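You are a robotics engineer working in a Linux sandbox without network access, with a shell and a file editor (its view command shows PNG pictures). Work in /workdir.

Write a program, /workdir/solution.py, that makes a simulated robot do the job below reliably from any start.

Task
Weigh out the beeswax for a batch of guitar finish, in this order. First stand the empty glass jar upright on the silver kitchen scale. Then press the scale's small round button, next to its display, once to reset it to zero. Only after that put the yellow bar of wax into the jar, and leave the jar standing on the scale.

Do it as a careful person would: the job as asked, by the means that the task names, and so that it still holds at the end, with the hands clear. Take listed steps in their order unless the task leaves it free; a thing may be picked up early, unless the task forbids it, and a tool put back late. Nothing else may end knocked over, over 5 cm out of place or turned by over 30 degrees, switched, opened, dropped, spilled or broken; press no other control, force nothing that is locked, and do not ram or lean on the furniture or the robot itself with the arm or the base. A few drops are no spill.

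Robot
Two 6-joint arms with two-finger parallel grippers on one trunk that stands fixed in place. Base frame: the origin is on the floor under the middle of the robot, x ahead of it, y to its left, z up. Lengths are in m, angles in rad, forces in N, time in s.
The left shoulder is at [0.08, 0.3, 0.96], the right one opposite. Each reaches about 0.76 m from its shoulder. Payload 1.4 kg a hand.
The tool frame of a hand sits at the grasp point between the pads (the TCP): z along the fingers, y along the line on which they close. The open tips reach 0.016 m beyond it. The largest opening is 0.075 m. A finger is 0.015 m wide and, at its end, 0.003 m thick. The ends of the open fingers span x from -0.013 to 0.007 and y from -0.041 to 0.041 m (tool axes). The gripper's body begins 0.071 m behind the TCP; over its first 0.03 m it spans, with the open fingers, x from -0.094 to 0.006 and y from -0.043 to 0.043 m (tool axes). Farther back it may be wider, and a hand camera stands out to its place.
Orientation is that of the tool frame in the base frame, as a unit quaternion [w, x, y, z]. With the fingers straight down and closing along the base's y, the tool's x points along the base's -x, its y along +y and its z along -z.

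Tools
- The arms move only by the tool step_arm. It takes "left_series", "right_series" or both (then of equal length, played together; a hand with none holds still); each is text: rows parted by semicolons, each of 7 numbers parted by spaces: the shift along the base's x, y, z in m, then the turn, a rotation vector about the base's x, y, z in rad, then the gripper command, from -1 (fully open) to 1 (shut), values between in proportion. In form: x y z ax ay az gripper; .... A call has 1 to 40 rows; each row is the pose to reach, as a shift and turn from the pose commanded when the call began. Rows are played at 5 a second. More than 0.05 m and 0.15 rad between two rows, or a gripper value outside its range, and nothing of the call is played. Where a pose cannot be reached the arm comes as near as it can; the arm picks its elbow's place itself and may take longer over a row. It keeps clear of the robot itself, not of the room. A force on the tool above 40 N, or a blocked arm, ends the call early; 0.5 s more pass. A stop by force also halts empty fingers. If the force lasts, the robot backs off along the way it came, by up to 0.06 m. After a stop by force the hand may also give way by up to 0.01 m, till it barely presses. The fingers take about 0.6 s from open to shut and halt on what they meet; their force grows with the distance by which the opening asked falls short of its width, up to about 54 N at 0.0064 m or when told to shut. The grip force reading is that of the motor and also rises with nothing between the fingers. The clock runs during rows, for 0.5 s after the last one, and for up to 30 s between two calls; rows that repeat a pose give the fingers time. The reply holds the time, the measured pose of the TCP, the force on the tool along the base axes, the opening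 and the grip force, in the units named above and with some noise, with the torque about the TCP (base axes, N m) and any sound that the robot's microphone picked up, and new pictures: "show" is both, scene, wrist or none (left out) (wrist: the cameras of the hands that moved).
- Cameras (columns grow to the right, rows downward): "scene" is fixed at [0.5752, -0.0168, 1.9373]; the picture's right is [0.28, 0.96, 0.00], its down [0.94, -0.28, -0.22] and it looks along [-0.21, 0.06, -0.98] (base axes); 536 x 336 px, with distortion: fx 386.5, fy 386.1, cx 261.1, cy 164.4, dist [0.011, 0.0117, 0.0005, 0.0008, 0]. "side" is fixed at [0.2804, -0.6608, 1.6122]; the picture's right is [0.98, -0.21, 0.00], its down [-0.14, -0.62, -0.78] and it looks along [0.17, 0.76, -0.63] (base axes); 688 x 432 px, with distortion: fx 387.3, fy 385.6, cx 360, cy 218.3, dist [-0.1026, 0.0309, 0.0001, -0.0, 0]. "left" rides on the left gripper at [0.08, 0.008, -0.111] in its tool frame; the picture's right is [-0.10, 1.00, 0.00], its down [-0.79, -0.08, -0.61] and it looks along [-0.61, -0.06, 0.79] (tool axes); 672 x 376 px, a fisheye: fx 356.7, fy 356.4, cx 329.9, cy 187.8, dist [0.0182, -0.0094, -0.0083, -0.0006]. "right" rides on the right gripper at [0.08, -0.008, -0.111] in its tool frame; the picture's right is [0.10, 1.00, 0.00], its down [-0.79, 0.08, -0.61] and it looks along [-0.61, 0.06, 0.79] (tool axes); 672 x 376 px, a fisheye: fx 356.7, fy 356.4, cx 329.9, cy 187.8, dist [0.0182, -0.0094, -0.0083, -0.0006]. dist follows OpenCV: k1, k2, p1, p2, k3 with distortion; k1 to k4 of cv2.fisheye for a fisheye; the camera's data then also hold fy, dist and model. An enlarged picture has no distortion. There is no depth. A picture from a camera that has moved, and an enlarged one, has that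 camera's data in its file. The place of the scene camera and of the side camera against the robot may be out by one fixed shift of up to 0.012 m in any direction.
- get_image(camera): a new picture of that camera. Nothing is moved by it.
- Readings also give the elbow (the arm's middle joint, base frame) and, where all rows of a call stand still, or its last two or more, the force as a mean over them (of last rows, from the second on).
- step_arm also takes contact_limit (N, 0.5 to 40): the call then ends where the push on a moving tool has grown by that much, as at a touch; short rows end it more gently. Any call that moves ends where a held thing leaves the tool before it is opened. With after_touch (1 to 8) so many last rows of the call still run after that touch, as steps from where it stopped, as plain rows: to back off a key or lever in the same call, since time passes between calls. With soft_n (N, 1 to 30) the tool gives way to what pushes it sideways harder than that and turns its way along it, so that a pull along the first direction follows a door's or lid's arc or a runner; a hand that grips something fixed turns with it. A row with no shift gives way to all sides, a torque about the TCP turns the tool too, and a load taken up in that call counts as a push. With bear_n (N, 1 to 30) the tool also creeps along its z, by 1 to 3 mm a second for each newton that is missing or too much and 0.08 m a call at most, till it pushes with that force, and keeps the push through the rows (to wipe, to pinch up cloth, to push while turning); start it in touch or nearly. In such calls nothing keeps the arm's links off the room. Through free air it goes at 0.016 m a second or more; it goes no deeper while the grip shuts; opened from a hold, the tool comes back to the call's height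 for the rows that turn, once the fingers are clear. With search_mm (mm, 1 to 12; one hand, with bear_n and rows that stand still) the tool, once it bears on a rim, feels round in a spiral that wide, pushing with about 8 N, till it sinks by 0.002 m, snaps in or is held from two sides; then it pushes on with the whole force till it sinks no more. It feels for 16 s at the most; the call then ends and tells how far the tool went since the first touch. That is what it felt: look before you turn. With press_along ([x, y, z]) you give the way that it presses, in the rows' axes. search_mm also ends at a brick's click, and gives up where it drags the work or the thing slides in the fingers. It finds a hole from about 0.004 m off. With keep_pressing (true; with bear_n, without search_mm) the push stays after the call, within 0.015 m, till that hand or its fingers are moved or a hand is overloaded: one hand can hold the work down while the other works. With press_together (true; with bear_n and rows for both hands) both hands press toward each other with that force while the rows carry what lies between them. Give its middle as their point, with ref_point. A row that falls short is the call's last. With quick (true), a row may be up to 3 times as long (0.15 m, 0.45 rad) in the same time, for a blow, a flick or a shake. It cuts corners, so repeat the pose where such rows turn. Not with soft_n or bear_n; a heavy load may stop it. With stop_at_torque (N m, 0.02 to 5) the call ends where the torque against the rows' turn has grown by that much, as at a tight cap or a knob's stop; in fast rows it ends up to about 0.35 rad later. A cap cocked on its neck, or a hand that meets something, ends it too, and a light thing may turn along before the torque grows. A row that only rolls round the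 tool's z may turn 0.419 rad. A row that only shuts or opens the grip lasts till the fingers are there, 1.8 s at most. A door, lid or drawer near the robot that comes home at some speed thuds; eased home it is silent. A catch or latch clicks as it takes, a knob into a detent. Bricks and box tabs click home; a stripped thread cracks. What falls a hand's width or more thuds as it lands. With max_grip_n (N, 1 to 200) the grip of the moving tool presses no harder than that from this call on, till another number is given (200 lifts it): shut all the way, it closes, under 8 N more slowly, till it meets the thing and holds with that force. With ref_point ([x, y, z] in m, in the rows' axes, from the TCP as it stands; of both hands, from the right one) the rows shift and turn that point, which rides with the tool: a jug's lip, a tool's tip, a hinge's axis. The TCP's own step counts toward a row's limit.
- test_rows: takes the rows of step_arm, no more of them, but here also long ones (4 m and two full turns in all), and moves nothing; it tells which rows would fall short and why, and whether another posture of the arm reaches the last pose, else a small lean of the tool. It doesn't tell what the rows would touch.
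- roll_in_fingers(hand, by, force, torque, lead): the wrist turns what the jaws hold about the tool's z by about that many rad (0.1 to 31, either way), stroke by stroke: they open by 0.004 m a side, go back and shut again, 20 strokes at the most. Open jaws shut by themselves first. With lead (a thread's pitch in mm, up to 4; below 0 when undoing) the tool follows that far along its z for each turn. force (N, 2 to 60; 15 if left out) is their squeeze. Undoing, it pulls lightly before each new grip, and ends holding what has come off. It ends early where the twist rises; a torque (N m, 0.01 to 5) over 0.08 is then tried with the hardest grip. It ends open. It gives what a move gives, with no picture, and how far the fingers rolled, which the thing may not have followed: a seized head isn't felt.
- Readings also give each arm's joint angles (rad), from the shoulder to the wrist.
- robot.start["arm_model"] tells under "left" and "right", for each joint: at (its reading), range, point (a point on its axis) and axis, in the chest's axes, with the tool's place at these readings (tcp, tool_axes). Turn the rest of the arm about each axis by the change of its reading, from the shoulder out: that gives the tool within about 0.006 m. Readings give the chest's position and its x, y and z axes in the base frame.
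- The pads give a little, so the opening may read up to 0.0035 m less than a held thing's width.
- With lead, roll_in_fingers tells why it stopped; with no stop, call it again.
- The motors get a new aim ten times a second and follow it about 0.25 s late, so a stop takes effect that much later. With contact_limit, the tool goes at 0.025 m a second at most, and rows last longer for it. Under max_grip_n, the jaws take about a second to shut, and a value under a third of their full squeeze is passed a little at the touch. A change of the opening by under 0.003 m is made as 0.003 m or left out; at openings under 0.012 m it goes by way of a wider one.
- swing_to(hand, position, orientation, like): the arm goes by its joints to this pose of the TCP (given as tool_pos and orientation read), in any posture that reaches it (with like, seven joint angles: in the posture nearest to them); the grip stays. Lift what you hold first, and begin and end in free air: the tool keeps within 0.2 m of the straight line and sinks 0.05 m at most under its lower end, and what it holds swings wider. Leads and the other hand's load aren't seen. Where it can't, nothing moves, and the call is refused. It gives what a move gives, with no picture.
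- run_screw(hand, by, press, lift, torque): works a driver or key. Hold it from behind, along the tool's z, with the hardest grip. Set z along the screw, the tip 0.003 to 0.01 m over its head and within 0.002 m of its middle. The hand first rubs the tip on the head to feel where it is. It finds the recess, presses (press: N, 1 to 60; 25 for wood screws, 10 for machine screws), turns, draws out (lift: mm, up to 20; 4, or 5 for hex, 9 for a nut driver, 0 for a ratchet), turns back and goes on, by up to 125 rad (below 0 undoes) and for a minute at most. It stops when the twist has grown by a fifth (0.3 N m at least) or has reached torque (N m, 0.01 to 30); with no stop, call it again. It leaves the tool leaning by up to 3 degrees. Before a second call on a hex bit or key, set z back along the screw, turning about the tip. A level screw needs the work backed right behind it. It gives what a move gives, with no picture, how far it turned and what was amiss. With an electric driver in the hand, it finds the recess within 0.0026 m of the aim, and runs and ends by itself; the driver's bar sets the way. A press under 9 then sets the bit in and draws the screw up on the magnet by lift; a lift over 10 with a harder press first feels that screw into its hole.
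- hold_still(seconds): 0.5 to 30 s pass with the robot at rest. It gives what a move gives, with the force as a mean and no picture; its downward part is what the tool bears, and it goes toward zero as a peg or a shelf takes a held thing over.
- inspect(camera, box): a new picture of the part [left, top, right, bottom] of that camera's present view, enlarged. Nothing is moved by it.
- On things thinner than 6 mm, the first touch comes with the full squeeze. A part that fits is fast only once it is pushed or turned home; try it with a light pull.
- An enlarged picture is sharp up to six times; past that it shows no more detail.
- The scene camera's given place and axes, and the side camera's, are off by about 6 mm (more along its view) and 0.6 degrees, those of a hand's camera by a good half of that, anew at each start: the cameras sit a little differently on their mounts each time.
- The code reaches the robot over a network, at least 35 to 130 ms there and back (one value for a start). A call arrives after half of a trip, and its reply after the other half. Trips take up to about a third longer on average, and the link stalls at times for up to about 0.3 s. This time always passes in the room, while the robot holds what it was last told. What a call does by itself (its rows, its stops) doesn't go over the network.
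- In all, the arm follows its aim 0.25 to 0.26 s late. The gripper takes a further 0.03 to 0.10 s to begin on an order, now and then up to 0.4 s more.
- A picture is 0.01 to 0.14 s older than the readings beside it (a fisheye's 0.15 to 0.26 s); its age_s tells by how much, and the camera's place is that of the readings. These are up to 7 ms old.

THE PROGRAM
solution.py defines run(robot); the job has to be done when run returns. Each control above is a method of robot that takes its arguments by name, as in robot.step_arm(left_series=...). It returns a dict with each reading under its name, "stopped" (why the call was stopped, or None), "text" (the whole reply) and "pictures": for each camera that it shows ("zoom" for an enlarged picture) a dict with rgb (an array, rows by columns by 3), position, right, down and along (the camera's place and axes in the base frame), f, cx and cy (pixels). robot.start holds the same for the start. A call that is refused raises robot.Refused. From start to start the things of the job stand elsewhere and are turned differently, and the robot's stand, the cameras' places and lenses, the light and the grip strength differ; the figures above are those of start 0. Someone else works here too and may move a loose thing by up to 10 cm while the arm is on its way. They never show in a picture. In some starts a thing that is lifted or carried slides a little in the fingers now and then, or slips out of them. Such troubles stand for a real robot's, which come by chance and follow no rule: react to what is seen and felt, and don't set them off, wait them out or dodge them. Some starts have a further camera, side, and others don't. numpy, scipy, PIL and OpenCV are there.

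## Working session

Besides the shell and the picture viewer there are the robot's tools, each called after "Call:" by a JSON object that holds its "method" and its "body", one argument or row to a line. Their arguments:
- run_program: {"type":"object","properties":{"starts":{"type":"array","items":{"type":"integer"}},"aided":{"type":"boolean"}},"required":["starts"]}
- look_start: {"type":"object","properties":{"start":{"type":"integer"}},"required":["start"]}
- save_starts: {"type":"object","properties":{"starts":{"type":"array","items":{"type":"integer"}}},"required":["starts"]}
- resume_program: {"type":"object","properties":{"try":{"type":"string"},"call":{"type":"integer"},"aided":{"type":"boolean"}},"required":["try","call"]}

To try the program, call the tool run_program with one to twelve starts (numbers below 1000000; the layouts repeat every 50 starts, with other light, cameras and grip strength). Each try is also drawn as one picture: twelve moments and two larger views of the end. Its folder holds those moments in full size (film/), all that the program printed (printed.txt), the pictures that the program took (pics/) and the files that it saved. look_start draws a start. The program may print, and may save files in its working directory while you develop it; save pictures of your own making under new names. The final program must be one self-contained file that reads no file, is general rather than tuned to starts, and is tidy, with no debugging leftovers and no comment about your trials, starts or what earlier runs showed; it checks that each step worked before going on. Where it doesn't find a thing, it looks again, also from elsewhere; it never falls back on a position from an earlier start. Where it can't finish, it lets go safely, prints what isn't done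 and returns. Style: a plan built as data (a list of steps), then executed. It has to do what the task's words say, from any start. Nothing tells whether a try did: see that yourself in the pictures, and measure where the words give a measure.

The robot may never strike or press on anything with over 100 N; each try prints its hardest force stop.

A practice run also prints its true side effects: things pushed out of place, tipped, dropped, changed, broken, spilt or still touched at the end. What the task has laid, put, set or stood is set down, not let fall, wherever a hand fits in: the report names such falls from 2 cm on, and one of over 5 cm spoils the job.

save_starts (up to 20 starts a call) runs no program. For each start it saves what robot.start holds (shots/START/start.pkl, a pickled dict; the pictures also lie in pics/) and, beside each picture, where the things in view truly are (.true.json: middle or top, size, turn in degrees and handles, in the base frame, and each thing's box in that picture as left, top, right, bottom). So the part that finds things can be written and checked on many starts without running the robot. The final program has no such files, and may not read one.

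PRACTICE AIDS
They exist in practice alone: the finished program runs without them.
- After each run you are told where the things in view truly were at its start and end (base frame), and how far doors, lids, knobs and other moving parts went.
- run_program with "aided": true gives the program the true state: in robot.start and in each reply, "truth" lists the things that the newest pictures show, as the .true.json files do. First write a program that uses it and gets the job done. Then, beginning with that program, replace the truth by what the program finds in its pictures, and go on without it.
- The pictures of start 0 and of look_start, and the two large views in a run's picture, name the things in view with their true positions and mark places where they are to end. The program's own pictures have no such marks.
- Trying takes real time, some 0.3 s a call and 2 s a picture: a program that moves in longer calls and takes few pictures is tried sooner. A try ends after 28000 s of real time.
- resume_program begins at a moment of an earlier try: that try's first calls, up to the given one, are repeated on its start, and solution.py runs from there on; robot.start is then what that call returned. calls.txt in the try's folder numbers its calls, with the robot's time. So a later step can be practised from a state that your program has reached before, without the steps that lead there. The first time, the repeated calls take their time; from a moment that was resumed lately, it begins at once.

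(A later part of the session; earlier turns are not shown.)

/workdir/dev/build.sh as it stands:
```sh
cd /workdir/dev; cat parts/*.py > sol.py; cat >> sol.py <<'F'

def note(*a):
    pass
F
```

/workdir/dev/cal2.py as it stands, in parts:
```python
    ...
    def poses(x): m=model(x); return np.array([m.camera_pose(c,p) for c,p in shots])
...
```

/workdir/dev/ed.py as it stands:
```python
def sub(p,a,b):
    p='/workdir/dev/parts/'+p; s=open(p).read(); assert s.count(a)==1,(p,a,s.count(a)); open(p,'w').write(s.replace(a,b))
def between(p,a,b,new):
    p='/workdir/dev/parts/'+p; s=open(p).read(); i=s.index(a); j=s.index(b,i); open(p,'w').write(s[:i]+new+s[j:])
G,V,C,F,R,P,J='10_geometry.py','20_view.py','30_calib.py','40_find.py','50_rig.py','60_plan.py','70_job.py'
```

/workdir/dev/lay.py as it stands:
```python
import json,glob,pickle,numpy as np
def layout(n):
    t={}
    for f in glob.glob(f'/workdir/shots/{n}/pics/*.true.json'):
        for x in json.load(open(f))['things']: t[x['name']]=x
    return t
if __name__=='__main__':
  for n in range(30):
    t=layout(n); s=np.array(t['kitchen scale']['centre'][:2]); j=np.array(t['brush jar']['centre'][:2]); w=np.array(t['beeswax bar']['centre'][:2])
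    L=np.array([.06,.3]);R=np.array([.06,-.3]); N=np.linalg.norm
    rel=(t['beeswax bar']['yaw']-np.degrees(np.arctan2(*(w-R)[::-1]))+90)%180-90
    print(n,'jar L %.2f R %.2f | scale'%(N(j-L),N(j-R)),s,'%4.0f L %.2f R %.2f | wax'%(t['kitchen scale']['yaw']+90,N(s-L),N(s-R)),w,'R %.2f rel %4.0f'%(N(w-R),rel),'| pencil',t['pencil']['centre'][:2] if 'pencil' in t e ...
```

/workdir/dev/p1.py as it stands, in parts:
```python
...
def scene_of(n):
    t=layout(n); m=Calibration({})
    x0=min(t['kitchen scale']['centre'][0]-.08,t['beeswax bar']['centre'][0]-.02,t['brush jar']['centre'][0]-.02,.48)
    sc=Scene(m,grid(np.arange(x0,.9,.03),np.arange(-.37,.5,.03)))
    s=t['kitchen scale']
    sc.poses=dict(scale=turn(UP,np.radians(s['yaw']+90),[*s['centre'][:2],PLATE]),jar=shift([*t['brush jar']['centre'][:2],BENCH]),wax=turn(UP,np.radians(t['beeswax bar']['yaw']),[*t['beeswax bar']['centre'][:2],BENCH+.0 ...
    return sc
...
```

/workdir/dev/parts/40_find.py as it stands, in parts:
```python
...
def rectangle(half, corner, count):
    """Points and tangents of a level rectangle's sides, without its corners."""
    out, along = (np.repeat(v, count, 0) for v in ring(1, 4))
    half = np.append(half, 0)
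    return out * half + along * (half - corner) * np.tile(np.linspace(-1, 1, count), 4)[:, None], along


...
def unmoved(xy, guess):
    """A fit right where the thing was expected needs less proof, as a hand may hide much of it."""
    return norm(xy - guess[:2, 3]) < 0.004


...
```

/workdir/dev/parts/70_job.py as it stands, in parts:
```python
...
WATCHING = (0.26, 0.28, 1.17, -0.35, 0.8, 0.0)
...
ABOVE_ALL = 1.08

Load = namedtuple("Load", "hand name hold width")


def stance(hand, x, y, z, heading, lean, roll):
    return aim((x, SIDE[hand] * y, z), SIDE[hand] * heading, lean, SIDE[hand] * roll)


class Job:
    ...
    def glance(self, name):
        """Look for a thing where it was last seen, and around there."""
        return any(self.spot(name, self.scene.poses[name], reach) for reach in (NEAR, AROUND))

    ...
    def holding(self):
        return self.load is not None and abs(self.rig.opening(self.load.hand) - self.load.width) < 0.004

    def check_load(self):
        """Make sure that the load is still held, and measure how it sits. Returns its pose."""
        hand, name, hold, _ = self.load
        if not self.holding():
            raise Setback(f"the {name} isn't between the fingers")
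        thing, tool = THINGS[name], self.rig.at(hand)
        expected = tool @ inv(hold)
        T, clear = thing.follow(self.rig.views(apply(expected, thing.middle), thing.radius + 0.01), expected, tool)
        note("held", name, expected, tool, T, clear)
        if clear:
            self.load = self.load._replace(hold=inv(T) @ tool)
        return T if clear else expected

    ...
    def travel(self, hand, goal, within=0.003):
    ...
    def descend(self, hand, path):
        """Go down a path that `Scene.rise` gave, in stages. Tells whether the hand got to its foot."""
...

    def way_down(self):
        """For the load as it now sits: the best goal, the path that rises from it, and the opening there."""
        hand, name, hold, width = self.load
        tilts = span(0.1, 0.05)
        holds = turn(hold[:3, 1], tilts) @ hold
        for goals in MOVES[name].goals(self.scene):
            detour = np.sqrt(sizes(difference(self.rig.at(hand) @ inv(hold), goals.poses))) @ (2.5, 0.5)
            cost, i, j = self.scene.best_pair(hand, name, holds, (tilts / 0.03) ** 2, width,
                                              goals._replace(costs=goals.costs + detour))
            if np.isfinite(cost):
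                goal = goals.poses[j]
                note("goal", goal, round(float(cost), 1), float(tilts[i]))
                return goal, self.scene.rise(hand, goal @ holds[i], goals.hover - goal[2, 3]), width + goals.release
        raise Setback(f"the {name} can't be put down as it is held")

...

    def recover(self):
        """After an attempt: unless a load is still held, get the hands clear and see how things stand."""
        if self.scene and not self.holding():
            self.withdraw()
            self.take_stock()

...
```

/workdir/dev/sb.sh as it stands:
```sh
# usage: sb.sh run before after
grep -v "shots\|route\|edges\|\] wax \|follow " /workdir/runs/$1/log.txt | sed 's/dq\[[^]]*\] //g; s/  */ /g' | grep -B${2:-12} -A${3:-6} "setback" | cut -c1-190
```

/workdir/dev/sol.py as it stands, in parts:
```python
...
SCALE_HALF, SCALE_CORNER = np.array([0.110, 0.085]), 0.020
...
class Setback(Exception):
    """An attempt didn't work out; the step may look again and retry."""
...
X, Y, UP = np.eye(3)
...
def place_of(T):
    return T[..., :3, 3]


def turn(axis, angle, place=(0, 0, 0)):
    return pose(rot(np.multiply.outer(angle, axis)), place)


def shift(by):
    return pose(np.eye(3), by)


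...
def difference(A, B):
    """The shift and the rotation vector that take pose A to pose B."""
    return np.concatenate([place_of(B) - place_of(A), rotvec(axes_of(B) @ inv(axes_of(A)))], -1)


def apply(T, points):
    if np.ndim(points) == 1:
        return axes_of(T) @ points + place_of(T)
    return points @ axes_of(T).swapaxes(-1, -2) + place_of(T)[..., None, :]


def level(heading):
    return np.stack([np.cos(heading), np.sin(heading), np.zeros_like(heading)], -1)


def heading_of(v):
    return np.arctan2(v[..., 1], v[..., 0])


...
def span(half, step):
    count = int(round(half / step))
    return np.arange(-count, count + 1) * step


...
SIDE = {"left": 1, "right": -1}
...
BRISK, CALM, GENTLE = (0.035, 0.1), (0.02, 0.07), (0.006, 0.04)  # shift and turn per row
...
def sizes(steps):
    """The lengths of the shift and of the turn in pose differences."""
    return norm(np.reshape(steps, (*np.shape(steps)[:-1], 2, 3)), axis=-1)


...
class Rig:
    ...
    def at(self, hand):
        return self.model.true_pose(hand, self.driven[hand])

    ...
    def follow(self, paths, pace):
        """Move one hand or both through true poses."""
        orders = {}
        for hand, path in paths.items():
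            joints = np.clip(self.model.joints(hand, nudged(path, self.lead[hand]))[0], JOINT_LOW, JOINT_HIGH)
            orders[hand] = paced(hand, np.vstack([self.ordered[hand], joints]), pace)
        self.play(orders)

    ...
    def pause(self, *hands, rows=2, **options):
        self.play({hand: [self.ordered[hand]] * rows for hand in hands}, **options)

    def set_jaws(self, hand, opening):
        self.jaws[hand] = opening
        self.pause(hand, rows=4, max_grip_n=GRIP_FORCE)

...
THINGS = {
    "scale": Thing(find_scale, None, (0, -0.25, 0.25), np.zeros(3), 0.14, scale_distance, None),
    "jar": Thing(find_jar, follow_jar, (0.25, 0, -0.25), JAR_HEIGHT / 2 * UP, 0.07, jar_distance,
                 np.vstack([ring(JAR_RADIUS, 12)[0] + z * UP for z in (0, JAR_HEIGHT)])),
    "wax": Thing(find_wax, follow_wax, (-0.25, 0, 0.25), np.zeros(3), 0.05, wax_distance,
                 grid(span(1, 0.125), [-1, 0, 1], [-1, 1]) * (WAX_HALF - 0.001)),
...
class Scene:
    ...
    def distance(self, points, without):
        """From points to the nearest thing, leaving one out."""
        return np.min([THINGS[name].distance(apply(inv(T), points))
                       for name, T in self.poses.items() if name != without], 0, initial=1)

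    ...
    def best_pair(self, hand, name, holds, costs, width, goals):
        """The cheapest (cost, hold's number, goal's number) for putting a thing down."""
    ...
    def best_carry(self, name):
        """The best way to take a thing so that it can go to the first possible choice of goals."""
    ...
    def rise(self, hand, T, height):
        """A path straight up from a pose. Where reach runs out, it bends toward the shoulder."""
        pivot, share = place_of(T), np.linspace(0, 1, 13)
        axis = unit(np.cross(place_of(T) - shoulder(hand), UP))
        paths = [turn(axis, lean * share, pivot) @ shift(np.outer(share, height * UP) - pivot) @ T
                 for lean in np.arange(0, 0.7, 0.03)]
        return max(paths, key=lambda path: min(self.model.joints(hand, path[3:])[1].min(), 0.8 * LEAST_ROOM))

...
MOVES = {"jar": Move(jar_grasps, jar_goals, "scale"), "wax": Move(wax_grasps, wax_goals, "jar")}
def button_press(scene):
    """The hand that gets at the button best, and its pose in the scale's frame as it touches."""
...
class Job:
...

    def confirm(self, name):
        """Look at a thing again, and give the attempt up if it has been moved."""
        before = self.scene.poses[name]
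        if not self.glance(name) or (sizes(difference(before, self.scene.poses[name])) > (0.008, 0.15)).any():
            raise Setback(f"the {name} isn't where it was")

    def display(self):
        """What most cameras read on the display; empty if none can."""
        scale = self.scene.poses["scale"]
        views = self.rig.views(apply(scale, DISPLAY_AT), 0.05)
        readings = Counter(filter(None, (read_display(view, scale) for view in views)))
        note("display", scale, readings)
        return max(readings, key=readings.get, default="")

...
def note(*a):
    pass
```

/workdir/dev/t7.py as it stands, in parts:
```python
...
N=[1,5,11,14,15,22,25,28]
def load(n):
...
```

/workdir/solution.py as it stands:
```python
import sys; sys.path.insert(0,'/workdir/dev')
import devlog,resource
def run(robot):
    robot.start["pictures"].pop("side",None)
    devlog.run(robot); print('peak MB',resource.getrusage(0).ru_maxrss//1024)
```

```bash
cd /workdir; f() { sed 's/dq\[[^]]*\] //g; s/  */ /g' | cut -c1-160; }; for k in 65 66 75; do grep -B5 "isn't where" runs/014_start$k/log.txt | grep -v shots | f; echo; done; sh dev/sb.sh 014_start73 9 4 | cut -c1-130; echo; sed -n '/step stand the wax/,$p' runs/014_start78/log.txt | grep "carry\|held\|goal\|follow\|max_grip" | head -8 | f
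```

```text
[90] edges [0.637 0.255] [0.05, 0.37]
[90] spot jar 0.015 NO at [637. 255.2 955. ] moved [2. 5.3 0. 0. 0. 0. ] up 0.0 | err [2. 1.2 0. ] tilt 0 foot [0.9, 1.01]
[92] edges [0.637 0.256] [0.07, 0.34]
[92] spot jar 0.12 NO at [637. 255.7 955. ] moved [2. 5.8 0. 0. 0. 0. ] up 0.0 | err [2. 1.7 0. ] tilt 0 foot [0.9, 1.01]
[92] setback the jar isn't where it was
--
[112] edges [0.637 0.255] [0.07, 0.38]
[112] spot jar 0.015 NO at [637. 255.2 955. ] moved [2. 5.2 0. 0. 0. 0. ] up 0.0 | err [2. 1.2 0. ] tilt 0 foot [0.9, 1.01]
[114] edges [0.637 0.255] [0.08, 0.36]
[114] spot jar 0.12 NO at [636.5 255. 955. ] moved [1.5 5. 0. 0. 0. 0. ] up 0.0 | err [1.5 1. 0. ] tilt 0 foot [0.9, 1.01]
[114] setback the jar isn't where it was
--
[135] edges [0.633 0.251] [0.06, 0.2, 0.29]
[135] spot jar 0.12 ok at [633.2 250.8 955. ] moved [-1.7 0.3 0. 0. 0. 0. ] up 0.0 | err [-1.8 -3.2 0. ] tilt 0 foot [0.9, 1.01]
[137] edges [0.636 0.255] [0.05, 0.38]
[137] spot jar 0.015 NO at [636.3 254.5 955. ] moved [3.2 3.7 0. 0. 0. 0. ] up 0.0 | err [1.3 0.5 0. ] tilt 0 foot [0.9, 1.01]
[137] setback the jar isn't where it was

[97] edges [0.536 0.153] [0.51, 0.33, 0.39]
[97] spot jar 0.12 ok at [535.8 153. 955. ] moved [-12.7 -49.7 0. 0. 0. 0. ] up 0.0 | err [2.8 2. 0. ] tilt 0 foot [0.9, 1.01]
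[100] edges [0.535 0.153] [0.51, 0.21, 0.4]
[100] spot jar 0.015 ok at [535.5 153.2 955. ] moved [-0.3 0.2 0. 0. 0. 0. ] up 0.0 | err [2.5 2.2 0. ] tilt 0 foot [0.9, 1.01]
[100] setback the jar isn't where it was

[91] edges [0.677 0.223] [0.24, 0.28]
[91] spot jar 0.12 ok at [676.8 223.2 955. ] moved [0.8 2. 0. 0. 0. 0. ] up 0.0 | err [ 0.8 -0.8 0. ] tilt 0 foot [0.9, 1.01]
[93] edges [0.679 0.227] [0.14, 0.38]
[93] spot jar 0.015 NO at [679.3 226.7 955. ] moved [2.5 3.5 0. 0. 0. 0. ] up 0.0 | err [3.3 2.7 0. ] tilt 0 foot [0.9, 1.01]
[93] setback the jar isn't where it was

[96] call t=89.9 r n1 [ 562.8 66.6 1014.2] F[-3. -2.4 -0.9] w30.1 g0.1 
[96] settle [-0.1 0.5 -0.8 0.2 0.2 0.1]
[97] call t=92.6 r n4 [ 562.8 66.7 1011.1] F[-1.3 -1.8 -0.1] w6.4 g44.5 {'max_grip_n': 35} 
[98] call t=95.2 r n7 [ 558.5 63.4 1035.2] F[-6.3 -5. -4.3] w2.2 g30.9 
[98] settle [ 3.7 2.1 11.7 1.2 -1.9 0. ]
[99] call t=96.2 r n2 [ 562.8 65.1 1037.9] F[6.8 4.5 2.5] w2.1 g29.1 
[99] settle [-0.8 0.6 9.2 0.6 -0.5 0.4]
[100] call t=97.3 r n1 [ 562.6 65.9 1045. ] F[9.4 7.7 1.6] w2.0 g29.3 
[100] settle [-0.6 -0.2 2.1 0.2 -0.1 0.2]
[100] setback the jar isn't between the fingers
[101] call t=99.0 r n4 [ 562.7 65.8 1044.6] F[-0.2 -0.7 -1.4] w18.1 g0.1 {'max_grip_n': 35} 
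[102] call t=101.4 r n9 [ 560.6 62.8 1077.1] F[8.4 6.1 3.5] w18.1 g0.1 
[103] call t=104.9 r n14 [ 266. -281.5 1171.6] F[-0.6 5. -6.1] w18.1 g0.0 
[103] settle [-1.7 0.8 0.6 -0.2 -0.2 0.2]

[175] carry right cost 7.6 w 0.07
[192] call t=171.4 r n4 [ 639.1 -289. 932.9] F[5.8 0.3 1.1] w69.6 g30.9 {'max_grip_n': 35} 
[197] follow wax [-0.002 -0. 0.002 0. 0.048 0.001] 0 0.925 3
[197] held wax ok at [ 645.1 -289.7 953.9] moved [-2.3 -0.3 2. 0. 2.8 0. ] up 1.9 | err [-0.9 -1.7 2.9] tilt 0 foot [0.939, 0.964]
[197] setback the wax can't be put down as it is held
[200] follow wax [-0. 0. 0. -0. 0.007 0.001] 0 0.888 3
[200] held wax ok at [ 644.9 -289.6 953.9] moved [-0.2 0.1 0. -0. 0.4 0. ] up 2.4 | err [-1.1 -1.6 2.9] tilt 0 foot [0.939, 0.964]
[200] setback the wax can't be put down as it is held
```

```bash
cd /workdir/dev; cat > r10.py <<'F'
import sys,pickle,numpy as np
f=open('/workdir/runs/'+sys.argv[1]+'/log.pkl','rb'); a0,a1=map(int,sys.argv[3:5]); name=dict(scale='kitchen scale',jar='brush jar',wax='beeswax bar')[sys.argv[2]]
while True:
    try: k,n,a,t=pickle.load(f)
    except EOFError: break
    if n>a1: break
    if k=='call' and n>=a0:
        h=list(a[1])[0]; v=t[name]; print(n,h[0],a[0][h+'_tool_pos'],a[0][h+'_grip_width'],'|',v['centre'],v['yaw'],v['tilt'],v['foot_top_z'],'| scale',t['kitchen scale']['centre'][:2],a[0].get('heard',''))
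F
python3 r10.py 014_start73 jar 95 103; sed -n '/step stand the jar/,/step zero/p' ../runs/014_start73/log.txt | grep "max_grip\|held\|route" | sed 's/dq\[[^]]*\] //g; s/  */ /g' | cut -c1-160; python3 r10.py 014_start73 jar 104 200 | awk -F'|' '$3!=p{print} {p=$3}'
```

```text
95 r [0.5629, 0.0664, 1.0163] 0.0301 | [0.55, 0.095, 0.955] 174.0 0 [0.9, 1.01] | scale [0.62, -0.05] 
96 r [0.5628, 0.0666, 1.0142] 0.0301 | [0.55, 0.095, 0.955] 174.0 0 [0.9, 1.01] | scale [0.62, -0.05] 
97 r [0.5628, 0.0667, 1.0111] 0.0064 | [0.552, 0.098, 0.955] 170.0 0 [0.9, 1.01] | scale [0.62, -0.05] 
98 r [0.5585, 0.0634, 1.0352] 0.0022 | [0.553, 0.093, 0.958] 157.0 4 [0.899, 1.016] | scale [0.62, -0.05] 
99 r [0.5628, 0.0651, 1.0379] 0.0021 | [0.558, 0.093, 0.959] 156.0 6 [0.899, 1.019] | scale [0.62, -0.05] 
100 r [0.5626, 0.0659, 1.045] 0.002 | [0.56, 0.086, 0.962] 156.0 14 [0.896, 1.028] | scale [0.62, -0.05] 
101 r [0.5627, 0.0658, 1.0446] 0.0181 | [0.553, 0.072, 0.955] 170.0 0 [0.9, 1.01] | scale [0.62, -0.05] 
102 r [0.5606, 0.0628, 1.0771] 0.0181 | [0.553, 0.072, 0.955] 170.0 0 [0.9, 1.01] | scale [0.62, -0.05] 
103 r [0.266, -0.2815, 1.1716] 0.0181 | [0.553, 0.072, 0.955] 170.0 0 [0.9, 1.01] | scale [0.62, -0.05] 
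[85] route [14. 14. 14. 14. 14. 14. 14. 14.]
[89] route [14. 14. 14. 14. 14. 14. 14. 14.]
[97] call t=92.6 r n4 [ 562.8 66.7 1011.1] F[-1.3 -1.8 -0.1] w6.4 g44.5 {'max_grip_n': 35} 
[101] call t=99.0 r n4 [ 562.7 65.8 1044.6] F[-0.2 -0.7 -1.4] w18.1 g0.1 {'max_grip_n': 35} 
[102] route [14. 14. 14. 14. 14. 14. 14. 14.]
[116] route [14. 14. 14. 14. 14. 14. 14. 14.]
[120] route [14. 14. 14. 14. 14. 14. 14. 14.]
[129] call t=123.8 r n4 [ 566.3 43.5 1011.7] F[3.9 2.5 0.5] w6.2 g46.5 {'max_grip_n': 35} 
[134] held jar ok at [557.6 76.4 997.6] moved [1.5 5. 3. 1.4 0.3 0. ] up 1.7 | err [1.6 1.4 0.6] tilt 2 foot [0.94, 1.054]
[134] route [14. 14. 14. 14. 14. 14. 14. 14.]
[143] held jar ok at [607.9 -55.2 989.7] moved [ 1. 1.5 -0. 0. -0.3 -0. ] up 0.1 | err [2.9 0.8 0.7] tilt 1 foot [0.933, 1.045]
[143] route [14. 14. 14. 14. 14. 14. 14. 14.]
[148] held jar ok at [602.3 -61.4 975.5] moved [-3.5 -1.5 1. 0.6 0.3 0. ] up 0.7 | err [-0.7 -1.4 1.5] tilt 1 foot [0.918, 1.029]
[149] call t=140.1 r n4 [ 618.3 -94. 1037.4] F[ 1.1 0.7 -1.8] w26.0 g0.1 {'max_grip_n': 35} 
[150] route [14. 14. 14. 14. 14. 14. 14. 14.]
104 r [0.2659, -0.2814, 1.1716] 0.0181 | [0.553, 0.072, 0.955] 170.0 0 [0.9, 1.01] | scale [0.62, -0.05] 
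130 r [0.5582, 0.0357, 1.0309] 0.0062 | [0.544, 0.067, 0.975] 165.0 3 [0.918, 1.033] | scale [0.619, -0.053] 
131 r [0.5664, 0.0421, 1.0525] 0.0062 | [0.556, 0.075, 0.997] 165.0 2 [0.94, 1.054] | scale [0.619, -0.052] 
177 r [0.5297, -0.1078, 0.9379] 0.0 | [0.603, -0.06, 0.973] 165.0 0 [0.918, 1.028] | scale [0.619, -0.052] click
178 r [0.5314, -0.1076, 0.9371] 0.0 | [0.603, -0.06, 0.973] 165.0 0 [0.918, 1.028] | scale [0.619, -0.052] 
```

```bash
cd /workdir/dev; cat > e8.py <<'F'
from ed import *
sub(F,'norm(xy - guess[:2, 3]) < 0.004','norm(xy - guess[:2, 3]) < 0.007')
between(J,'    def way_down(','    def recover(','''    def way_back(self):
        """The way down to where the load was taken from."""
        hand, name, hold, width = self.load
        goal = self.scene.poses[name]
        return WayDown(goal, self.scene.rise(hand, goal @ hold, 0.03), width + 0.02)

    def way_down(self):
        """The best way down for the load as it now sits. It may be let go a little tilted or a little high."""
        hand, name, hold, width = self.load
        tilts = span(0.1, 0.05)
        holds = turn(hold[:3, 1], tilts) @ hold
        for goals, above in itertools.product(MOVES[name].goals(self.scene), (0, 0.004)):
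            detour = np.sqrt(sizes(difference(self.rig.at(hand) @ inv(hold), goals.poses))) @ (2.5, 0.5)
            goals = goals._replace(poses=shift(above * UP) @ goals.poses, costs=goals.costs + detour)
            cost, i, j = self.scene.best_pair(hand, name, holds, (tilts / 0.03) ** 2, width, goals)
            if np.isfinite(cost):
                goal = goals.poses[j]
                note("goal", goal, round(float(cost), 1), float(tilts[i]))
                path = self.scene.rise(hand, goal @ holds[i], goals.hover - goal[2, 3])
                return WayDown(goal, path, width + goals.release)
        return self.way_back()

    def put(self):
        rig, (hand, name, *_) = self.rig, self.load
        for round_ in range(4):
            self.check_load()
            goal, path, opening = self.way_down()
            arrived = round_ and (sizes(difference(rig.at(hand), path[-1])) < (0.012, 0.2)).all()
            self.travel(hand, path[-1])
            if arrived:
                break
            if not self.glance(MOVES[name].target):
                raise Setback(f"the {MOVES[name].target} isn't where it was")
        try:
            self.descend(hand, path)
            if self.check_load()[2, 3] > goal[2, 3] + 0.007:
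                raise Setback(f"the {name} won't go all the way down")
        except Setback:
            rig.follow({hand: path[path[:, 2, 3] >= min(rig.at(hand)[2, 3], path[-1, 2, 3])]}, GENTLE)
            raise
        self.release(opening)

    def release(self, opening):
        hand, name, hold, _ = self.load
        self.scene.poses[name], self.load = self.rig.at(hand) @ inv(hold), None
        self.rig.set_jaws(hand, opening)
        self.rig.lead[hand] = np.zeros(6)

    def withdraw(self):
        """Put whatever is still held back where it was taken from, and draw the hands back."""
        rig = self.rig
        if self.load:
            hand, back = self.load.hand, self.way_back()
            if rig.opening(hand) > 0.001:
                self.travel(hand, back.path[-1])
                self.descend(hand, back.path)
            self.release(back.opening)
        for hand in SIDE:
            here, home = rig.at(hand), stance(hand, *WATCHING)
            if norm(place_of(home) - place_of(here)) > 0.03:
                rig.follow({hand: self.scene.rise(hand, here, max(ABOVE_ALL - here[2, 3], 0))}, GENTLE)
                self.travel(hand, home, 0.01)
                rig.pause(hand)

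''')
sub(J,'''        if not self.holding():
            raise Setback(f"the fingers missed the {name}")''','''        if not self.holding():
            self.release(max(rig.opening(hand), width) + 0.02)
            raise Setback(f"the fingers missed the {name}")''')
sub(J,'''Load = namedtuple("Load", "hand name hold width")
''','''Load = namedtuple("Load", "hand name hold width")
# Where the load is to go, the hand's path up from there, and how wide the jaws then open.
WayDown = namedtuple("WayDown", "goal path opening")
''')
F
python3 e8.py; sh build.sh; python3 -c "import sol"; sed -n '/    def recover/,/    # -- the plan.s checks/p; /^Step = /,$p' parts/70_job.py
```

```text
    def recover(self):
        """After an attempt: unless a load is still held, get the hands clear and see how things stand."""
        if self.scene and not self.holding():
            self.withdraw()
            self.take_stock()

    # -- the plan's actions

    def survey(self):
        rig, shots = self.rig, []
        rig.follow({hand: shift([max(1.03 - rig.at(hand)[2, 3], 0) * UP]) @ rig.at(hand) for hand in SIDE}, BRISK)
        self.take_stance(ASIDE)
        for camera in sorted(set(rig.cameras) - set(SIDE)):
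            for point in grid([0.48, 0.78], [-0.25, 0.05, 0.35], [BENCH]):
                shots += rig.close_ups(point, 0.17, [camera])
        for numbers in SURVEY:
            self.take_stance(numbers)
            shots += [rig.enlarge(hand, [115, 0, 555, 300]) for hand in SIDE]
        note("shots", shots)
        rig.model, bench_spots = calibrate(shots, rig.model.mounts)
        note("model", dict(rig.model.errors), rig.model.mounts, bench_spots)
        self.scene = Scene(rig.model, bench_spots)

    def search(self):
        """Look all over the bench for the things that are missing, if need be from several viewpoints."""
        for numbers in (WATCHING, SURVEY[-2], SURVEY[4], ASIDE):
            self.take_stance(numbers)
            if all(any(self.spot(name, shift((0.55, y, BENCH)), WIDE) for y in THINGS[name].haunts)
                   for name in self.missing()):
                return
        raise Setback(f"the {self.missing()[0]} is nowhere to be seen")

    def move(self, name):
        """Take a thing one stage nearer to its place. A load that is still held goes first."""
        if not self.load:
            self.pick(name)
        self.put()

    def press_button(self):
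        """One stroke with the shut fingertips: deeper and deeper until the click, and a little beyond."""
        rig, scene = self.rig, self.scene
        hand, press = button_press(scene)
        rig.jaws[hand] = 0
        self.travel(hand, scene.rise(hand, scene.poses["scale"] @ press, 0.035)[-1])
        self.confirm("jar")
        self.confirm("scale")
        touch = scene.poses["scale"] @ press
        if not self.descend(hand, scene.rise(hand, shift(0.011 * UP) @ touch, 0.024)):
            raise Setback("something is in the fingers' way")
        self.pressed, rig.sounds = True, ""
        for depth in np.arange(0.007, 0.04, 0.007):
            rig.follow({hand: shift([-depth * UP]) @ touch}, GENTLE)
            note("press", depth, difference(touch, rig.at(hand)))
            if "click" in rig.sounds:
                rig.follow({hand: shift([-(depth + 0.005) * UP] * 2) @ touch}, GENTLE)
                break
        rig.follow({hand: shift([0.015 * UP]) @ touch}, CALM)

    # -- the plan's checks
Step = namedtuple("Step", "name act done attempts")
PLAN = [
    Step("calibrate the arms and cameras", Job.survey, Job.calibrated, 2),
    Step("find the scale, the jar and the wax", Job.search, Job.all_found, 4),
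    Step("stand the jar on the scale", lambda job: job.move("jar"), Job.jar_placed, 7),
    Step("zero the scale", Job.press_button, Job.zeroed, 3),
    Step("stand the wax on end", lambda job: job.move("wax"), Job.wax_on_end, 9),
    Step("lower the wax into the jar", lambda job: job.move("wax"), Job.wax_in_jar, 7),
]


def run(robot):
    """Keep working on the first step of the plan whose result doesn't show."""
    def attempt(name, action):
        try:
            action(job)
        except (Setback, robot.Refused) as why:
            print(f"Setback ({name}): {why}")
            note("setback", str(why))
            return False
        return True

    job, tries = Job(robot), Counter()
    while left := list(itertools.dropwhile(lambda step: step.done(job), PLAN)):
        step = left[0]
        if tries[step] == step.attempts:
            if job.calibrated():
                attempt("let go", Job.withdraw)
            print("Not done:", "; ".join(step.name for step in left))
            return
        tries[step] += 1
        note("step", step.name)
        attempt(step.name, step.act)
        any(attempt("draw back", Job.recover) for _ in range(3))
    print("Done: the jar stands on the zeroed scale, with the wax in it.")
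```

```bash
cd /workdir/dev; cat > e9.py <<'F'
from ed import *
between(J,'    def confirm(','    def display(','''    def in_place(self, name):
        """Whether a thing is still where it was seen. If it doesn't show, the hands get out of the way."""
        before = self.scene.poses[name]
        if not self.glance(name):
            self.withdraw()
            raise Setback(f"the {name} doesn't show")
        return (sizes(difference(before, self.scene.poses[name])) < (0.008, 0.15)).all()

    def confirm(self, name):
        if not self.in_place(name):
            raise Setback(f"the {name} has been moved")

''')
sub(J,'''            if arrived:
                break
            if not self.glance(MOVES[name].target):
                raise Setback(f"the {MOVES[name].target} isn't where it was")
''','''            if self.in_place(MOVES[name].target) and arrived:
                break
''')
sub(J,'for round_ in range(4):','for round_ in range(5):')
F
python3 e9.py; sh build.sh; cat > p2.py <<'F'
import os; os.environ['OPENBLAS_NUM_THREADS']='1'
from p1 import *
rng=np.random.default_rng(int(sys.argv[1])); t0=time.time(); N=Counter()
def foot(sc,name):
    if name=='scale': return apply(sc.poses[name],rectangle(SCALE_HALF,.005,12)[0]-.005*UP)
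    return apply(sc.poses[name],THINGS[name].surface)*[1,1,0]+.91*UP
while time.time()-t0<500:
    n=rng.integers(30); sc=scene_of(n); name=rng.choice(['jar','wax','wax','scale'])
    sc.poses[name]=shift(rng.uniform(.05,.1)*level(rng.uniform(0,6.3)))@sc.poses[name]
    P=foot(sc,name)
    if sc.distance(P,name).min()<.01 or P[:,0].min()<sc.spots[:,0].min()-.06: continue
    N[name]+=1; start={k:(v[:2,3].round(3).tolist(),round(float(np.degrees(heading_of(v[:,0]))))) for k,v in sc.poses.items()}; hist=[]
    try:
      for th in ('jar','wax'):
        for k in range(5):
            ch=MOVES[th].goals(sc); c=sc.best_carry(th)
            for tier,g in enumerate(ch):
                cost,i,j=sc.best_pair(c.hand,th,c.hold[None],np.zeros(1),c.width,g)
                if np.isfinite(cost): break
            sc.poses[th]=g.poses[j]; hist.append(f'{th[0]}{c.hand[0]}{len(ch)-tier}')
            if tier==0 and (th=='jar' or len(ch)==3): break
        else: raise Setback('loop '+th)
        if th=='jar': button_press(sc)
    except Setback as e: N['fail',name]+=1; print(n,name,e,start,hist,flush=True)
print(N)
F
python3 p2.py 1 > /tmp/a.txt & python3 p2.py 2 > /tmp/b.txt; wait; cat /tmp/a.txt /tmp/b.txt | sed "s/np.str_//g; s/'//g"
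```

```text
15 wax no hand can reach the wax where it is {scale: ([0.575, 0.028], -23), jar: ([0.635, 0.254], 0), wax: ([0.731, -0.13], -125)} [jl2]
Counter({(wax): 19, (jar): 13, (scale): 12, (fail, (wax)): 1})
Counter({(wax): 25, (jar): 12, (scale): 9})
```

```bash
cd /workdir && cp dev/wrapper.py solution.py && cat solution.py && sh dev/build.sh && wc dev/parts/*.py && cat dev/parts/10_geometry.py dev/parts/20_view.py dev/parts/30_calib.py
```

```text
import sys; sys.path.insert(0,'/workdir/dev')
from devlog import run
  188   895  6801 dev/parts/10_geometry.py
   89   434  3718 dev/parts/20_view.py
  136   840  6801 dev/parts/30_calib.py
  219  1440 10808 dev/parts/40_find.py
  130   679  6162 dev/parts/50_rig.py
  236  1526 12860 dev/parts/60_plan.py
  322  1577 14498 dev/parts/70_job.py
 1320  7391 61648 total
"""Weigh out beeswax: jar onto the scale, tare once, wax into the jar.

The robot first calibrates its arms and cameras on the grain of the bench. The jar is wider than the
gripper opens, so it is carried by its wall. The bar only fits into the jar lengthwise, so it is
stood on end on the bench, taken again by its top and lowered in.

Poses are 4 x 4 matrices in the base frame, and most functions also take whole stacks of them.
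Lengths are in m, angles in rad, forces in N.
"""
import itertools
from collections import Counter, defaultdict, namedtuple

import cv2
import numpy as np
from numpy.linalg import inv, norm
from scipy.optimize import least_squares
from scipy.spatial.transform import Rotation

# ------------------------------------------------------------------------------ the things

BENCH, PLATE, PLATE_THICKNESS = 0.900, 0.918, 0.004

# The jar's frame lies in the middle of its underside, the bar's in its centre.
JAR_RADIUS, JAR_BORE, JAR_HEIGHT, JAR_FLOOR = 0.038, 0.0345, 0.110, 0.003
WAX_HALF, WAX_ROUNDING = np.array([0.035, 0.0225, 0.0125]), 0.0055

# The scale's frame lies in the middle of its plate, with x pointing away from the display.
SCALE_HALF, SCALE_CORNER = np.array([0.110, 0.085]), 0.020
DISPLAY_AT, DISPLAY_HALF = np.array([-0.086, 0.0, 0.0]), np.array([0.012, 0.030])
BUTTON_AT, BUTTON_RADIUS = np.array([-0.086, -0.055, 0.003]), 0.009


class Setback(Exception):
    """An attempt didn't work out; the step may look again and retry."""


# ------------------------------------------------------------------------------ geometry

X, Y, UP = np.eye(3)


def unit(v):
    return v / np.maximum(norm(v, axis=-1, keepdims=True), 1e-12)


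def rot(vector):
    return Rotation.from_rotvec(vector).as_matrix()


def rotvec(matrix):
    return Rotation.from_matrix(matrix).as_rotvec()


def pose(axes, place):
    T = np.zeros(np.broadcast_shapes(np.shape(axes)[:-2], np.shape(place)[:-1]) + (4, 4))
    T[..., :3, :3], T[..., :3, 3], T[..., 3, 3] = axes, place, 1
    return T


def axes_of(T):
    return T[..., :3, :3]


def place_of(T):
    return T[..., :3, 3]


def turn(axis, angle, place=(0, 0, 0)):
    return pose(rot(np.multiply.outer(angle, axis)), place)


def shift(by):
    return pose(np.eye(3), by)


def nudged(T, by):
    """The pose moved by a shift and a rotation vector, both in the base's axes."""
    return pose(rot(by[..., 3:]) @ axes_of(T), place_of(T) + by[..., :3])


def difference(A, B):
    """The shift and the rotation vector that take pose A to pose B."""
    return np.concatenate([place_of(B) - place_of(A), rotvec(axes_of(B) @ inv(axes_of(A)))], -1)


def apply(T, points):
    if np.ndim(points) == 1:
        return axes_of(T) @ points + place_of(T)
    return points @ axes_of(T).swapaxes(-1, -2) + place_of(T)[..., None, :]


def level(heading):
    return np.stack([np.cos(heading), np.sin(heading), np.zeros_like(heading)], -1)


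def heading_of(v):
    return np.arctan2(v[..., 1], v[..., 0])


def aim(place, heading, lean, roll=0.0):
    """A tool pose whose fingers point `lean` away from straight down, toward `heading`."""
    return turn(UP, heading, place) @ turn(Y, np.pi - lean) @ turn(UP, roll)


def grid(*axes):
    return np.stack(np.meshgrid(*axes, indexing="ij"), -1).reshape(-1, len(axes))


def span(half, step):
    count = int(round(half / step))
    return np.arange(-count, count + 1) * step


def box_distance(points, half, rounding=0.0):
    """Signed distance from a box that is centred on the origin."""
    d = np.abs(points) - half + rounding
    return norm(np.maximum(d, 0), axis=-1) + np.minimum(d.max(-1), 0) - rounding


def soften(errors, tolerance):
    """Residuals whose squares grow only slowly beyond the tolerance."""
    size = np.maximum(norm(errors, axis=-1, keepdims=True), 1e-12)
    return (errors / size * np.sqrt(np.log1p((size / tolerance) ** 2))).ravel()


# ------------------------------------------------------------------------------ kinematics

SIDE = {"left": 1, "right": -1}
JOINT_LOW = np.array([-2.58, -1.536, 0.035, -1.536, 0.035, -2.059])
JOINT_HIGH = np.array([3.02, 2.059, 3.054, 1.536, 3.107, 2.059])
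UPPER_ARM, FOREARM, WRIST = 0.264, np.array([-0.06, 0.0, 0.245]), 0.074
SHOULDER_OUT, HAND = 0.02, np.array([0.044, 0.0, 0.1665])
OPEN = 0.075
TIP = np.array([0.006, 0.0, 0.016])  # where the fingers' straight edges end, in the tool frame


def shoulder(hand):
    return np.array([0.06, 0.3 * SIDE[hand], 0.96])


def frames(hand, q):
    """The frames of the six joints, and last of the tool."""
    s, q = SIDE[hand], np.transpose(q)
    links = [turn(UP, -s * q[0], shoulder(hand)), turn(Y, q[1], SHOULDER_OUT * X),
             turn(Y, q[2], UPPER_ARM * UP), turn(Y, q[3], FOREARM),
             turn(X, -s * (q[4] - np.pi / 2), WRIST * UP), turn(UP, -s * q[5]), shift(HAND)]
    return list(itertools.accumulate(links, np.matmul))


def solve(hand, T):
    """Joint angles for a tool pose, and how much farther the arm could stretch."""
    s, forearm = SIDE[hand], norm(FOREARM)
    wrist = apply(T, -HAND) - shoulder(hand)
    yaw = heading_of(wrist)
    R = np.moveaxis(turn(UP, -yaw) @ T, (-2, -1), (0, 1))
    pitch = np.arctan2(R[0, 2], R[2, 2]) % (2 * np.pi)
    out = norm(wrist[..., :2], axis=-1) - SHOULDER_OUT - WRIST * np.sin(pitch)
    up = wrist[..., 2] - WRIST * np.cos(pitch)
    cosine = (out ** 2 + up ** 2 - UPPER_ARM ** 2 - forearm ** 2) / (2 * UPPER_ARM * forearm)
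    bend = np.arccos(np.clip(cosine, -1, 0.995))
    lift = np.arctan2(out, up) - np.arctan2(np.sin(bend), UPPER_ARM / forearm + np.cos(bend))
    elbow = bend + np.arctan2(-FOREARM[0], FOREARM[2])
    q = [-s * yaw, lift, elbow, pitch - lift - elbow,
         np.pi / 2 + s * np.arcsin(np.clip(R[1, 2], -1, 1)), -s * np.arctan2(R[1, 0], R[1, 1])]
    return np.transpose(q), UPPER_ARM + forearm - np.hypot(out, up)


def levers(hand, q):
    """The lever with which the hand's weight turns each joint."""
    F = frames(hand, q)
    weight = apply(F[5], 0.08 * UP)
    return np.transpose([np.cross(weight - place_of(joint), axes_of(joint) @ axis)[..., 2]
                         for joint, axis in zip(F, [UP, Y, Y, Y, -SIDE[hand] * X, UP])])


def finger_corners(side, opening, back):
    """The corners of a finger's cross-sections, `back` behind its tip, in the tool frame."""
    width = np.interp(back, [0, 0.045, 0.057, 0.068], [0.011, 0.051, 0.066, 0.099])
    thickness = np.interp(back, [0, 0.028, 0.07], [0.003, 0.0075, 0.023])
    return np.vstack([TIP + np.column_stack([-a * width, side * (opening / 2 + b * thickness), -back])
                      for a in (0, 1) for b in (0, 1)])


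def read_pose(reply, hand):
    w, x, y, z = reply[f"{hand}_orientation"]
    return pose(Rotation.from_quat([x, y, z, w]).as_matrix(), reply[f"{hand}_tool_pos"])


# ------------------------------------------------------------------------------ pictures

Shot = namedtuple("Shot", "camera picture joints")


def given_pose(picture):
    axes = np.column_stack([picture[k] for k in ("right", "down", "along")])
    return pose(rot(rotvec(axes)), picture["position"])


def blurred(image, sigma):
    return cv2.GaussianBlur(image, (0, 0), sigma)


def sample(image, pixels):
    pixels = np.clip(pixels, -9999, 9999).astype(np.float32)
    return cv2.remap(image, pixels[..., 0], pixels[..., 1], cv2.INTER_LINEAR)


class View:
    """An enlarged (and so undistorted) picture with the pose of its camera."""

    def __init__(self, picture, T):
        self.rgb, self.T, self.eye = np.asarray(picture["rgb"], np.float32), T, place_of(T)
        self.focal, self.centre = picture["f"], np.array([picture["cx"], picture["cy"]])
        self._blur = self._slopes = None

    def project(self, points):
        d = (points - self.eye) @ axes_of(self.T)
        return d[..., :2] / np.maximum(d[..., 2:], 1e-3) * self.focal + self.centre

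    def rays(self, pixels):
        xy = (np.reshape(pixels, (-1, 2)) - self.centre) / self.focal
        return unit(np.column_stack([xy, np.ones(len(xy))])) @ axes_of(self.T).T

    def density(self, point):
        """Pixels per metre at a point."""
        return self.focal / norm(point - self.eye)

    def unfold(self, image, corner, across, down, size):
        """A flat patch of the room seen square on; `across` and `down` are one pixel's steps."""
        square = grid([0, size[0]], [0, size[1]])
        d = (corner + square @ [across, down] - self.eye) @ axes_of(self.T)
        seen = d[:, :2] / d[:, 2:] * self.focal + self.centre
        mapping = cv2.getPerspectiveTransform(np.float32(square), np.float32(seen))
        return cv2.warpPerspective(image, mapping, size, flags=cv2.INTER_LINEAR | cv2.WARP_INVERSE_MAP)

    def edge_strength(self, points, tangents, blur, faint):
        """From 0 to 1 for each point: how clearly an edge runs through it along its tangent."""
        blur = round(max(blur, 0.8), 1)
        if blur != self._blur:
            self._blur = blur
            self._slopes = np.gradient(blurred(np.log(self.rgb + 30), blur) * np.float32(blur), axis=(1, 0))
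        at = self.project(points)
        way = unit(self.project(points + 1e-4 * tangents) - at).astype(np.float32)
        du, dv = (sample(slope, at) for slope in self._slopes)
        across = norm(du * way[..., 1:] - dv * way[..., :1], axis=-1)
        along = norm(du * way[..., :1] + dv * way[..., 1:], axis=-1)
        return np.maximum(across - 2 * along, 0) / (across + faint)


def land(eyes, rays, height):
    """Where rays reach a height."""
    return eyes + rays * (height - eyes[..., 2:]) / rays[..., 2:]


def climb(score, start, steps, rounds=4):
    """Climb to the nearest peak of a score that rates many candidates at once."""
    best, moves = np.asarray(start, float), grid(*[[0, -s, s] for s in steps])
    for _ in range(rounds):
        for _ in range(8):
            scores = score(best + moves)
            best = best + moves[scores.argmax()]
            if scores.argmax() == 0:
                break
        moves = moves / 2
    return best, scores.max()


def peaks(score, candidates, count, apart):
    """The best candidates whose places lie some way apart."""
    parts = np.array_split(candidates, len(candidates) // 1000 + 1)
    scores, found = np.concatenate([score(part) for part in parts]), []
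    while len(found) < count and scores.max() > -np.inf:
        found.append(candidates[scores.argmax()])
        scores[norm(candidates[:, :2] - found[-1][:2], axis=1) < apart] = -np.inf
    return found


# ------------------------------------------------------------------------------ self-calibration

SAG = np.array([0.0, 0.025, 0.005, 0.032, 0.1, 0.0])  # each joint's give per metre of lever
BACKLASH = np.array([0.0021, 0, 0, 0, 0, 0.0006])

# Likely sizes of a camera's errors: its shift and turn, then its arm's, then the joints' offsets.
FIXED_ERRORS = np.array([0.005, 0.005, 0.01] + [0.006] * 3)
ARM_ERRORS = np.array([0.004] * 6 + [0.012, 0.005, 0.003, 0.003, 0.02, 0.005] + [0.008] * 3 + [0.04] * 3)

CHART_CORNER, CHART_STEP, CHART_SIZE = np.array([0.25, -0.55, BENCH]), 0.001, (750, 1150)
PATCH, BLANK = 24, -128


class Calibration:
    """Converts between what the robot reads and where its hands and cameras truly are."""

    def __init__(self, mounts, errors=()):
        self.mounts, self.errors = mounts, defaultdict(lambda: 0 * ARM_ERRORS, errors)

    def _base(self, hand):
        return nudged(shift(shoulder(hand)), self.errors[hand][6:12]) @ shift(-shoulder(hand))

    def _bend(self, hand, q):
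        return self.errors[hand][12:] + SAG * levers(hand, q)

    def true_pose(self, hand, joints):
        return self._base(hand) @ frames(hand, joints + self._bend(hand, joints))[-1]

    def joints(self, hand, T):
        """The readings for a true pose, and how far inside the arm's range they are."""
        q, stretch = solve(hand, inv(self._base(hand)) @ T)
        both = np.array([q - self._bend(hand, q), q])
        room = np.minimum(both - JOINT_LOW, JOINT_HIGH - both).min((0, -1))
        return both[0], np.minimum(room, 10 * stretch)

    def camera_pose(self, camera, picture, joints):
        seat = nudged(np.eye(4), self.errors[camera][:6])
        if camera in SIDE:
            return self.true_pose(camera, joints) @ self.mounts[camera] @ seat
        return given_pose(picture) @ seat

    def view(self, shot):
        return View(shot.picture, self.camera_pose(*shot))


def chart(view):
    """The bench's fine grain as seen from straight above; BLANK where the view doesn't show it well."""
    def unfold(image):
        return view.unfold(np.float32(image), CHART_CORNER, CHART_STEP * X, CHART_STEP * Y, CHART_SIZE)

    grey = view.rgb.mean(2)
    column, row, height = (int(v) for v in (view.eye - CHART_CORNER) / CHART_STEP)
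    steep = cv2.circle(np.zeros(CHART_SIZE[::-1], np.uint8), (column, row), int(3.2 * height), 1, -1)
    shown = steep * unfold(blurred(grey, 3) > 60) > 0.99
    light = np.log(unfold(grey) + 30)
    grain = blurred(light, 0.8) - blurred(light, 3)
    grain *= 30 / np.sqrt(blurred(grain ** 2, 4) + 0.005 ** 2)
    return np.where(shown, np.clip(grain.round(), -127, 127), BLANK).astype(np.int8)


def window(image, row, column, half):
    return image[row - half:row + half, column - half:column + half]


def locate_patch(patch, area):
    """The offset (columns, rows) of a patch from the middle of an area, or None if it's unclear."""
    fit = cv2.matchTemplate(area, patch, cv2.TM_CCORR)
    _, top, _, (u, v) = cv2.minMaxLoc(fit)
    if min(u, v) == 0 or max(u, v) == len(fit) - 1 or top <= 0.15 * np.sum(patch ** 2):
        return None
    before, after = fit[[v, v - 1], [u - 1, u]], fit[[v, v + 1], [u + 1, u]]
    cv2.circle(fit, (u, v), 6, 0, -1)
    if fit.max() > 0.7 * top:
        return None
    return [u, v] + (after - before) / (4 * top - 2 * (after + before) + 1e-6) - len(fit) // 2


def match_grain(model, shots, reach):
    """Spots of the bench that two shots share: the shots' numbers and the spot in each camera's frame."""
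    charts = [chart(model.view(shot)) for shot in shots]
    into_camera = [inv(model.camera_pose(*shot)) for shot in shots]
    edge, numbers, spots = PATCH + reach, [], []
    for column, row in grid(*[np.arange(edge, size - edge, 32) for size in CHART_SIZE]):
        seeing = [k for k, grain in enumerate(charts) if window(grain, row, column, PATCH).min() > BLANK]
        spot = CHART_CORNER + CHART_STEP * np.array([column, row, 0])
        for first, other in itertools.product(seeing[:1], seeing[1:]):
            patch, area = window(charts[first], row, column, PATCH), window(charts[other], row, column, edge)
            offset = locate_patch(np.float32(patch), np.float32(area * (area > BLANK)))
            if offset is not None:
                numbers.append([first, other])
                spots.append([apply(into_camera[first], spot),
                              apply(into_camera[other], spot + CHART_STEP * np.append(offset, 0))])
    return np.reshape(numbers, (-1, 2)).astype(int), np.reshape(spots, (-1, 2, 3))


def calibrate(shots, mounts):
    """Fit the errors of arms and cameras so that all shots agree about the grain of the bench.

    Returns the calibration, and the spots that are thereby known to be part of the bench top.
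    """
    cameras = np.array([shot.camera for shot in shots])
    likely = {shot.camera: ARM_ERRORS if shot.camera in SIDE else FIXED_ERRORS for shot in shots}
    owners = np.repeat(list(likely), [len(sizes) for sizes in likely.values()])

    def model(x):
        return Calibration(mounts, {camera: x[owners == camera] * likely[camera] for camera in likely})

    def landings(x):
        guess, T = model(x), np.empty((len(shots), 4, 4))
        for camera in likely:
            own = [shot for shot in shots if shot.camera == camera]
            T[cameras == camera] = guess.camera_pose(camera, own[0].picture, np.array([s.joints for s in own]))
        return land(place_of(T)[numbers], np.einsum("nkij,nkj->nki", axes_of(T)[numbers], spots), BENCH)[..., :2]

    def residuals(x, tolerance):
        return np.append(soften(np.diff(landings(x), axis=1), tolerance), x)

    x, lost = np.zeros(len(owners)), list(SIDE)
    for wrist in [(0, 0, 0), *grid([1.5, -1.5], [1, -1], [0])]:
        for hand in lost:
            x[owners == hand] = np.append(np.zeros(len(ARM_ERRORS) - 3), wrist)
        for reach, tolerances in ((64, (0.02, 0.005, 0.0015)), (32, (0.005, 0.001)), (10, (0.0005,))):
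            numbers, spots = match_grain(model(x), shots, reach)
            for tolerance in tolerances:
                x = least_squares(residuals, x, args=(tolerance,), ftol=1e-4, max_nfev=15).x
        met = landings(x)
        agreed = norm(met[:, 0] - met[:, 1], axis=1) < 0.001
        sound = np.bincount(numbers[agreed].ravel(), minlength=len(shots)) >= 8
        lost = [hand for hand in SIDE if sound[cameras == hand].mean() < 0.6]
        note("calibration", len(numbers), 1000 * np.median(norm(met[:, 0] - met[:, 1], axis=1)), np.bincount(numbers[agreed].ravel()), x)
        if not lost:
            confirmed, counts = np.unique(met[agreed, 0], axis=0, return_counts=True)
            return model(x), confirmed[counts >= 2]
    raise Setback("the cameras don't agree about the bench")
```

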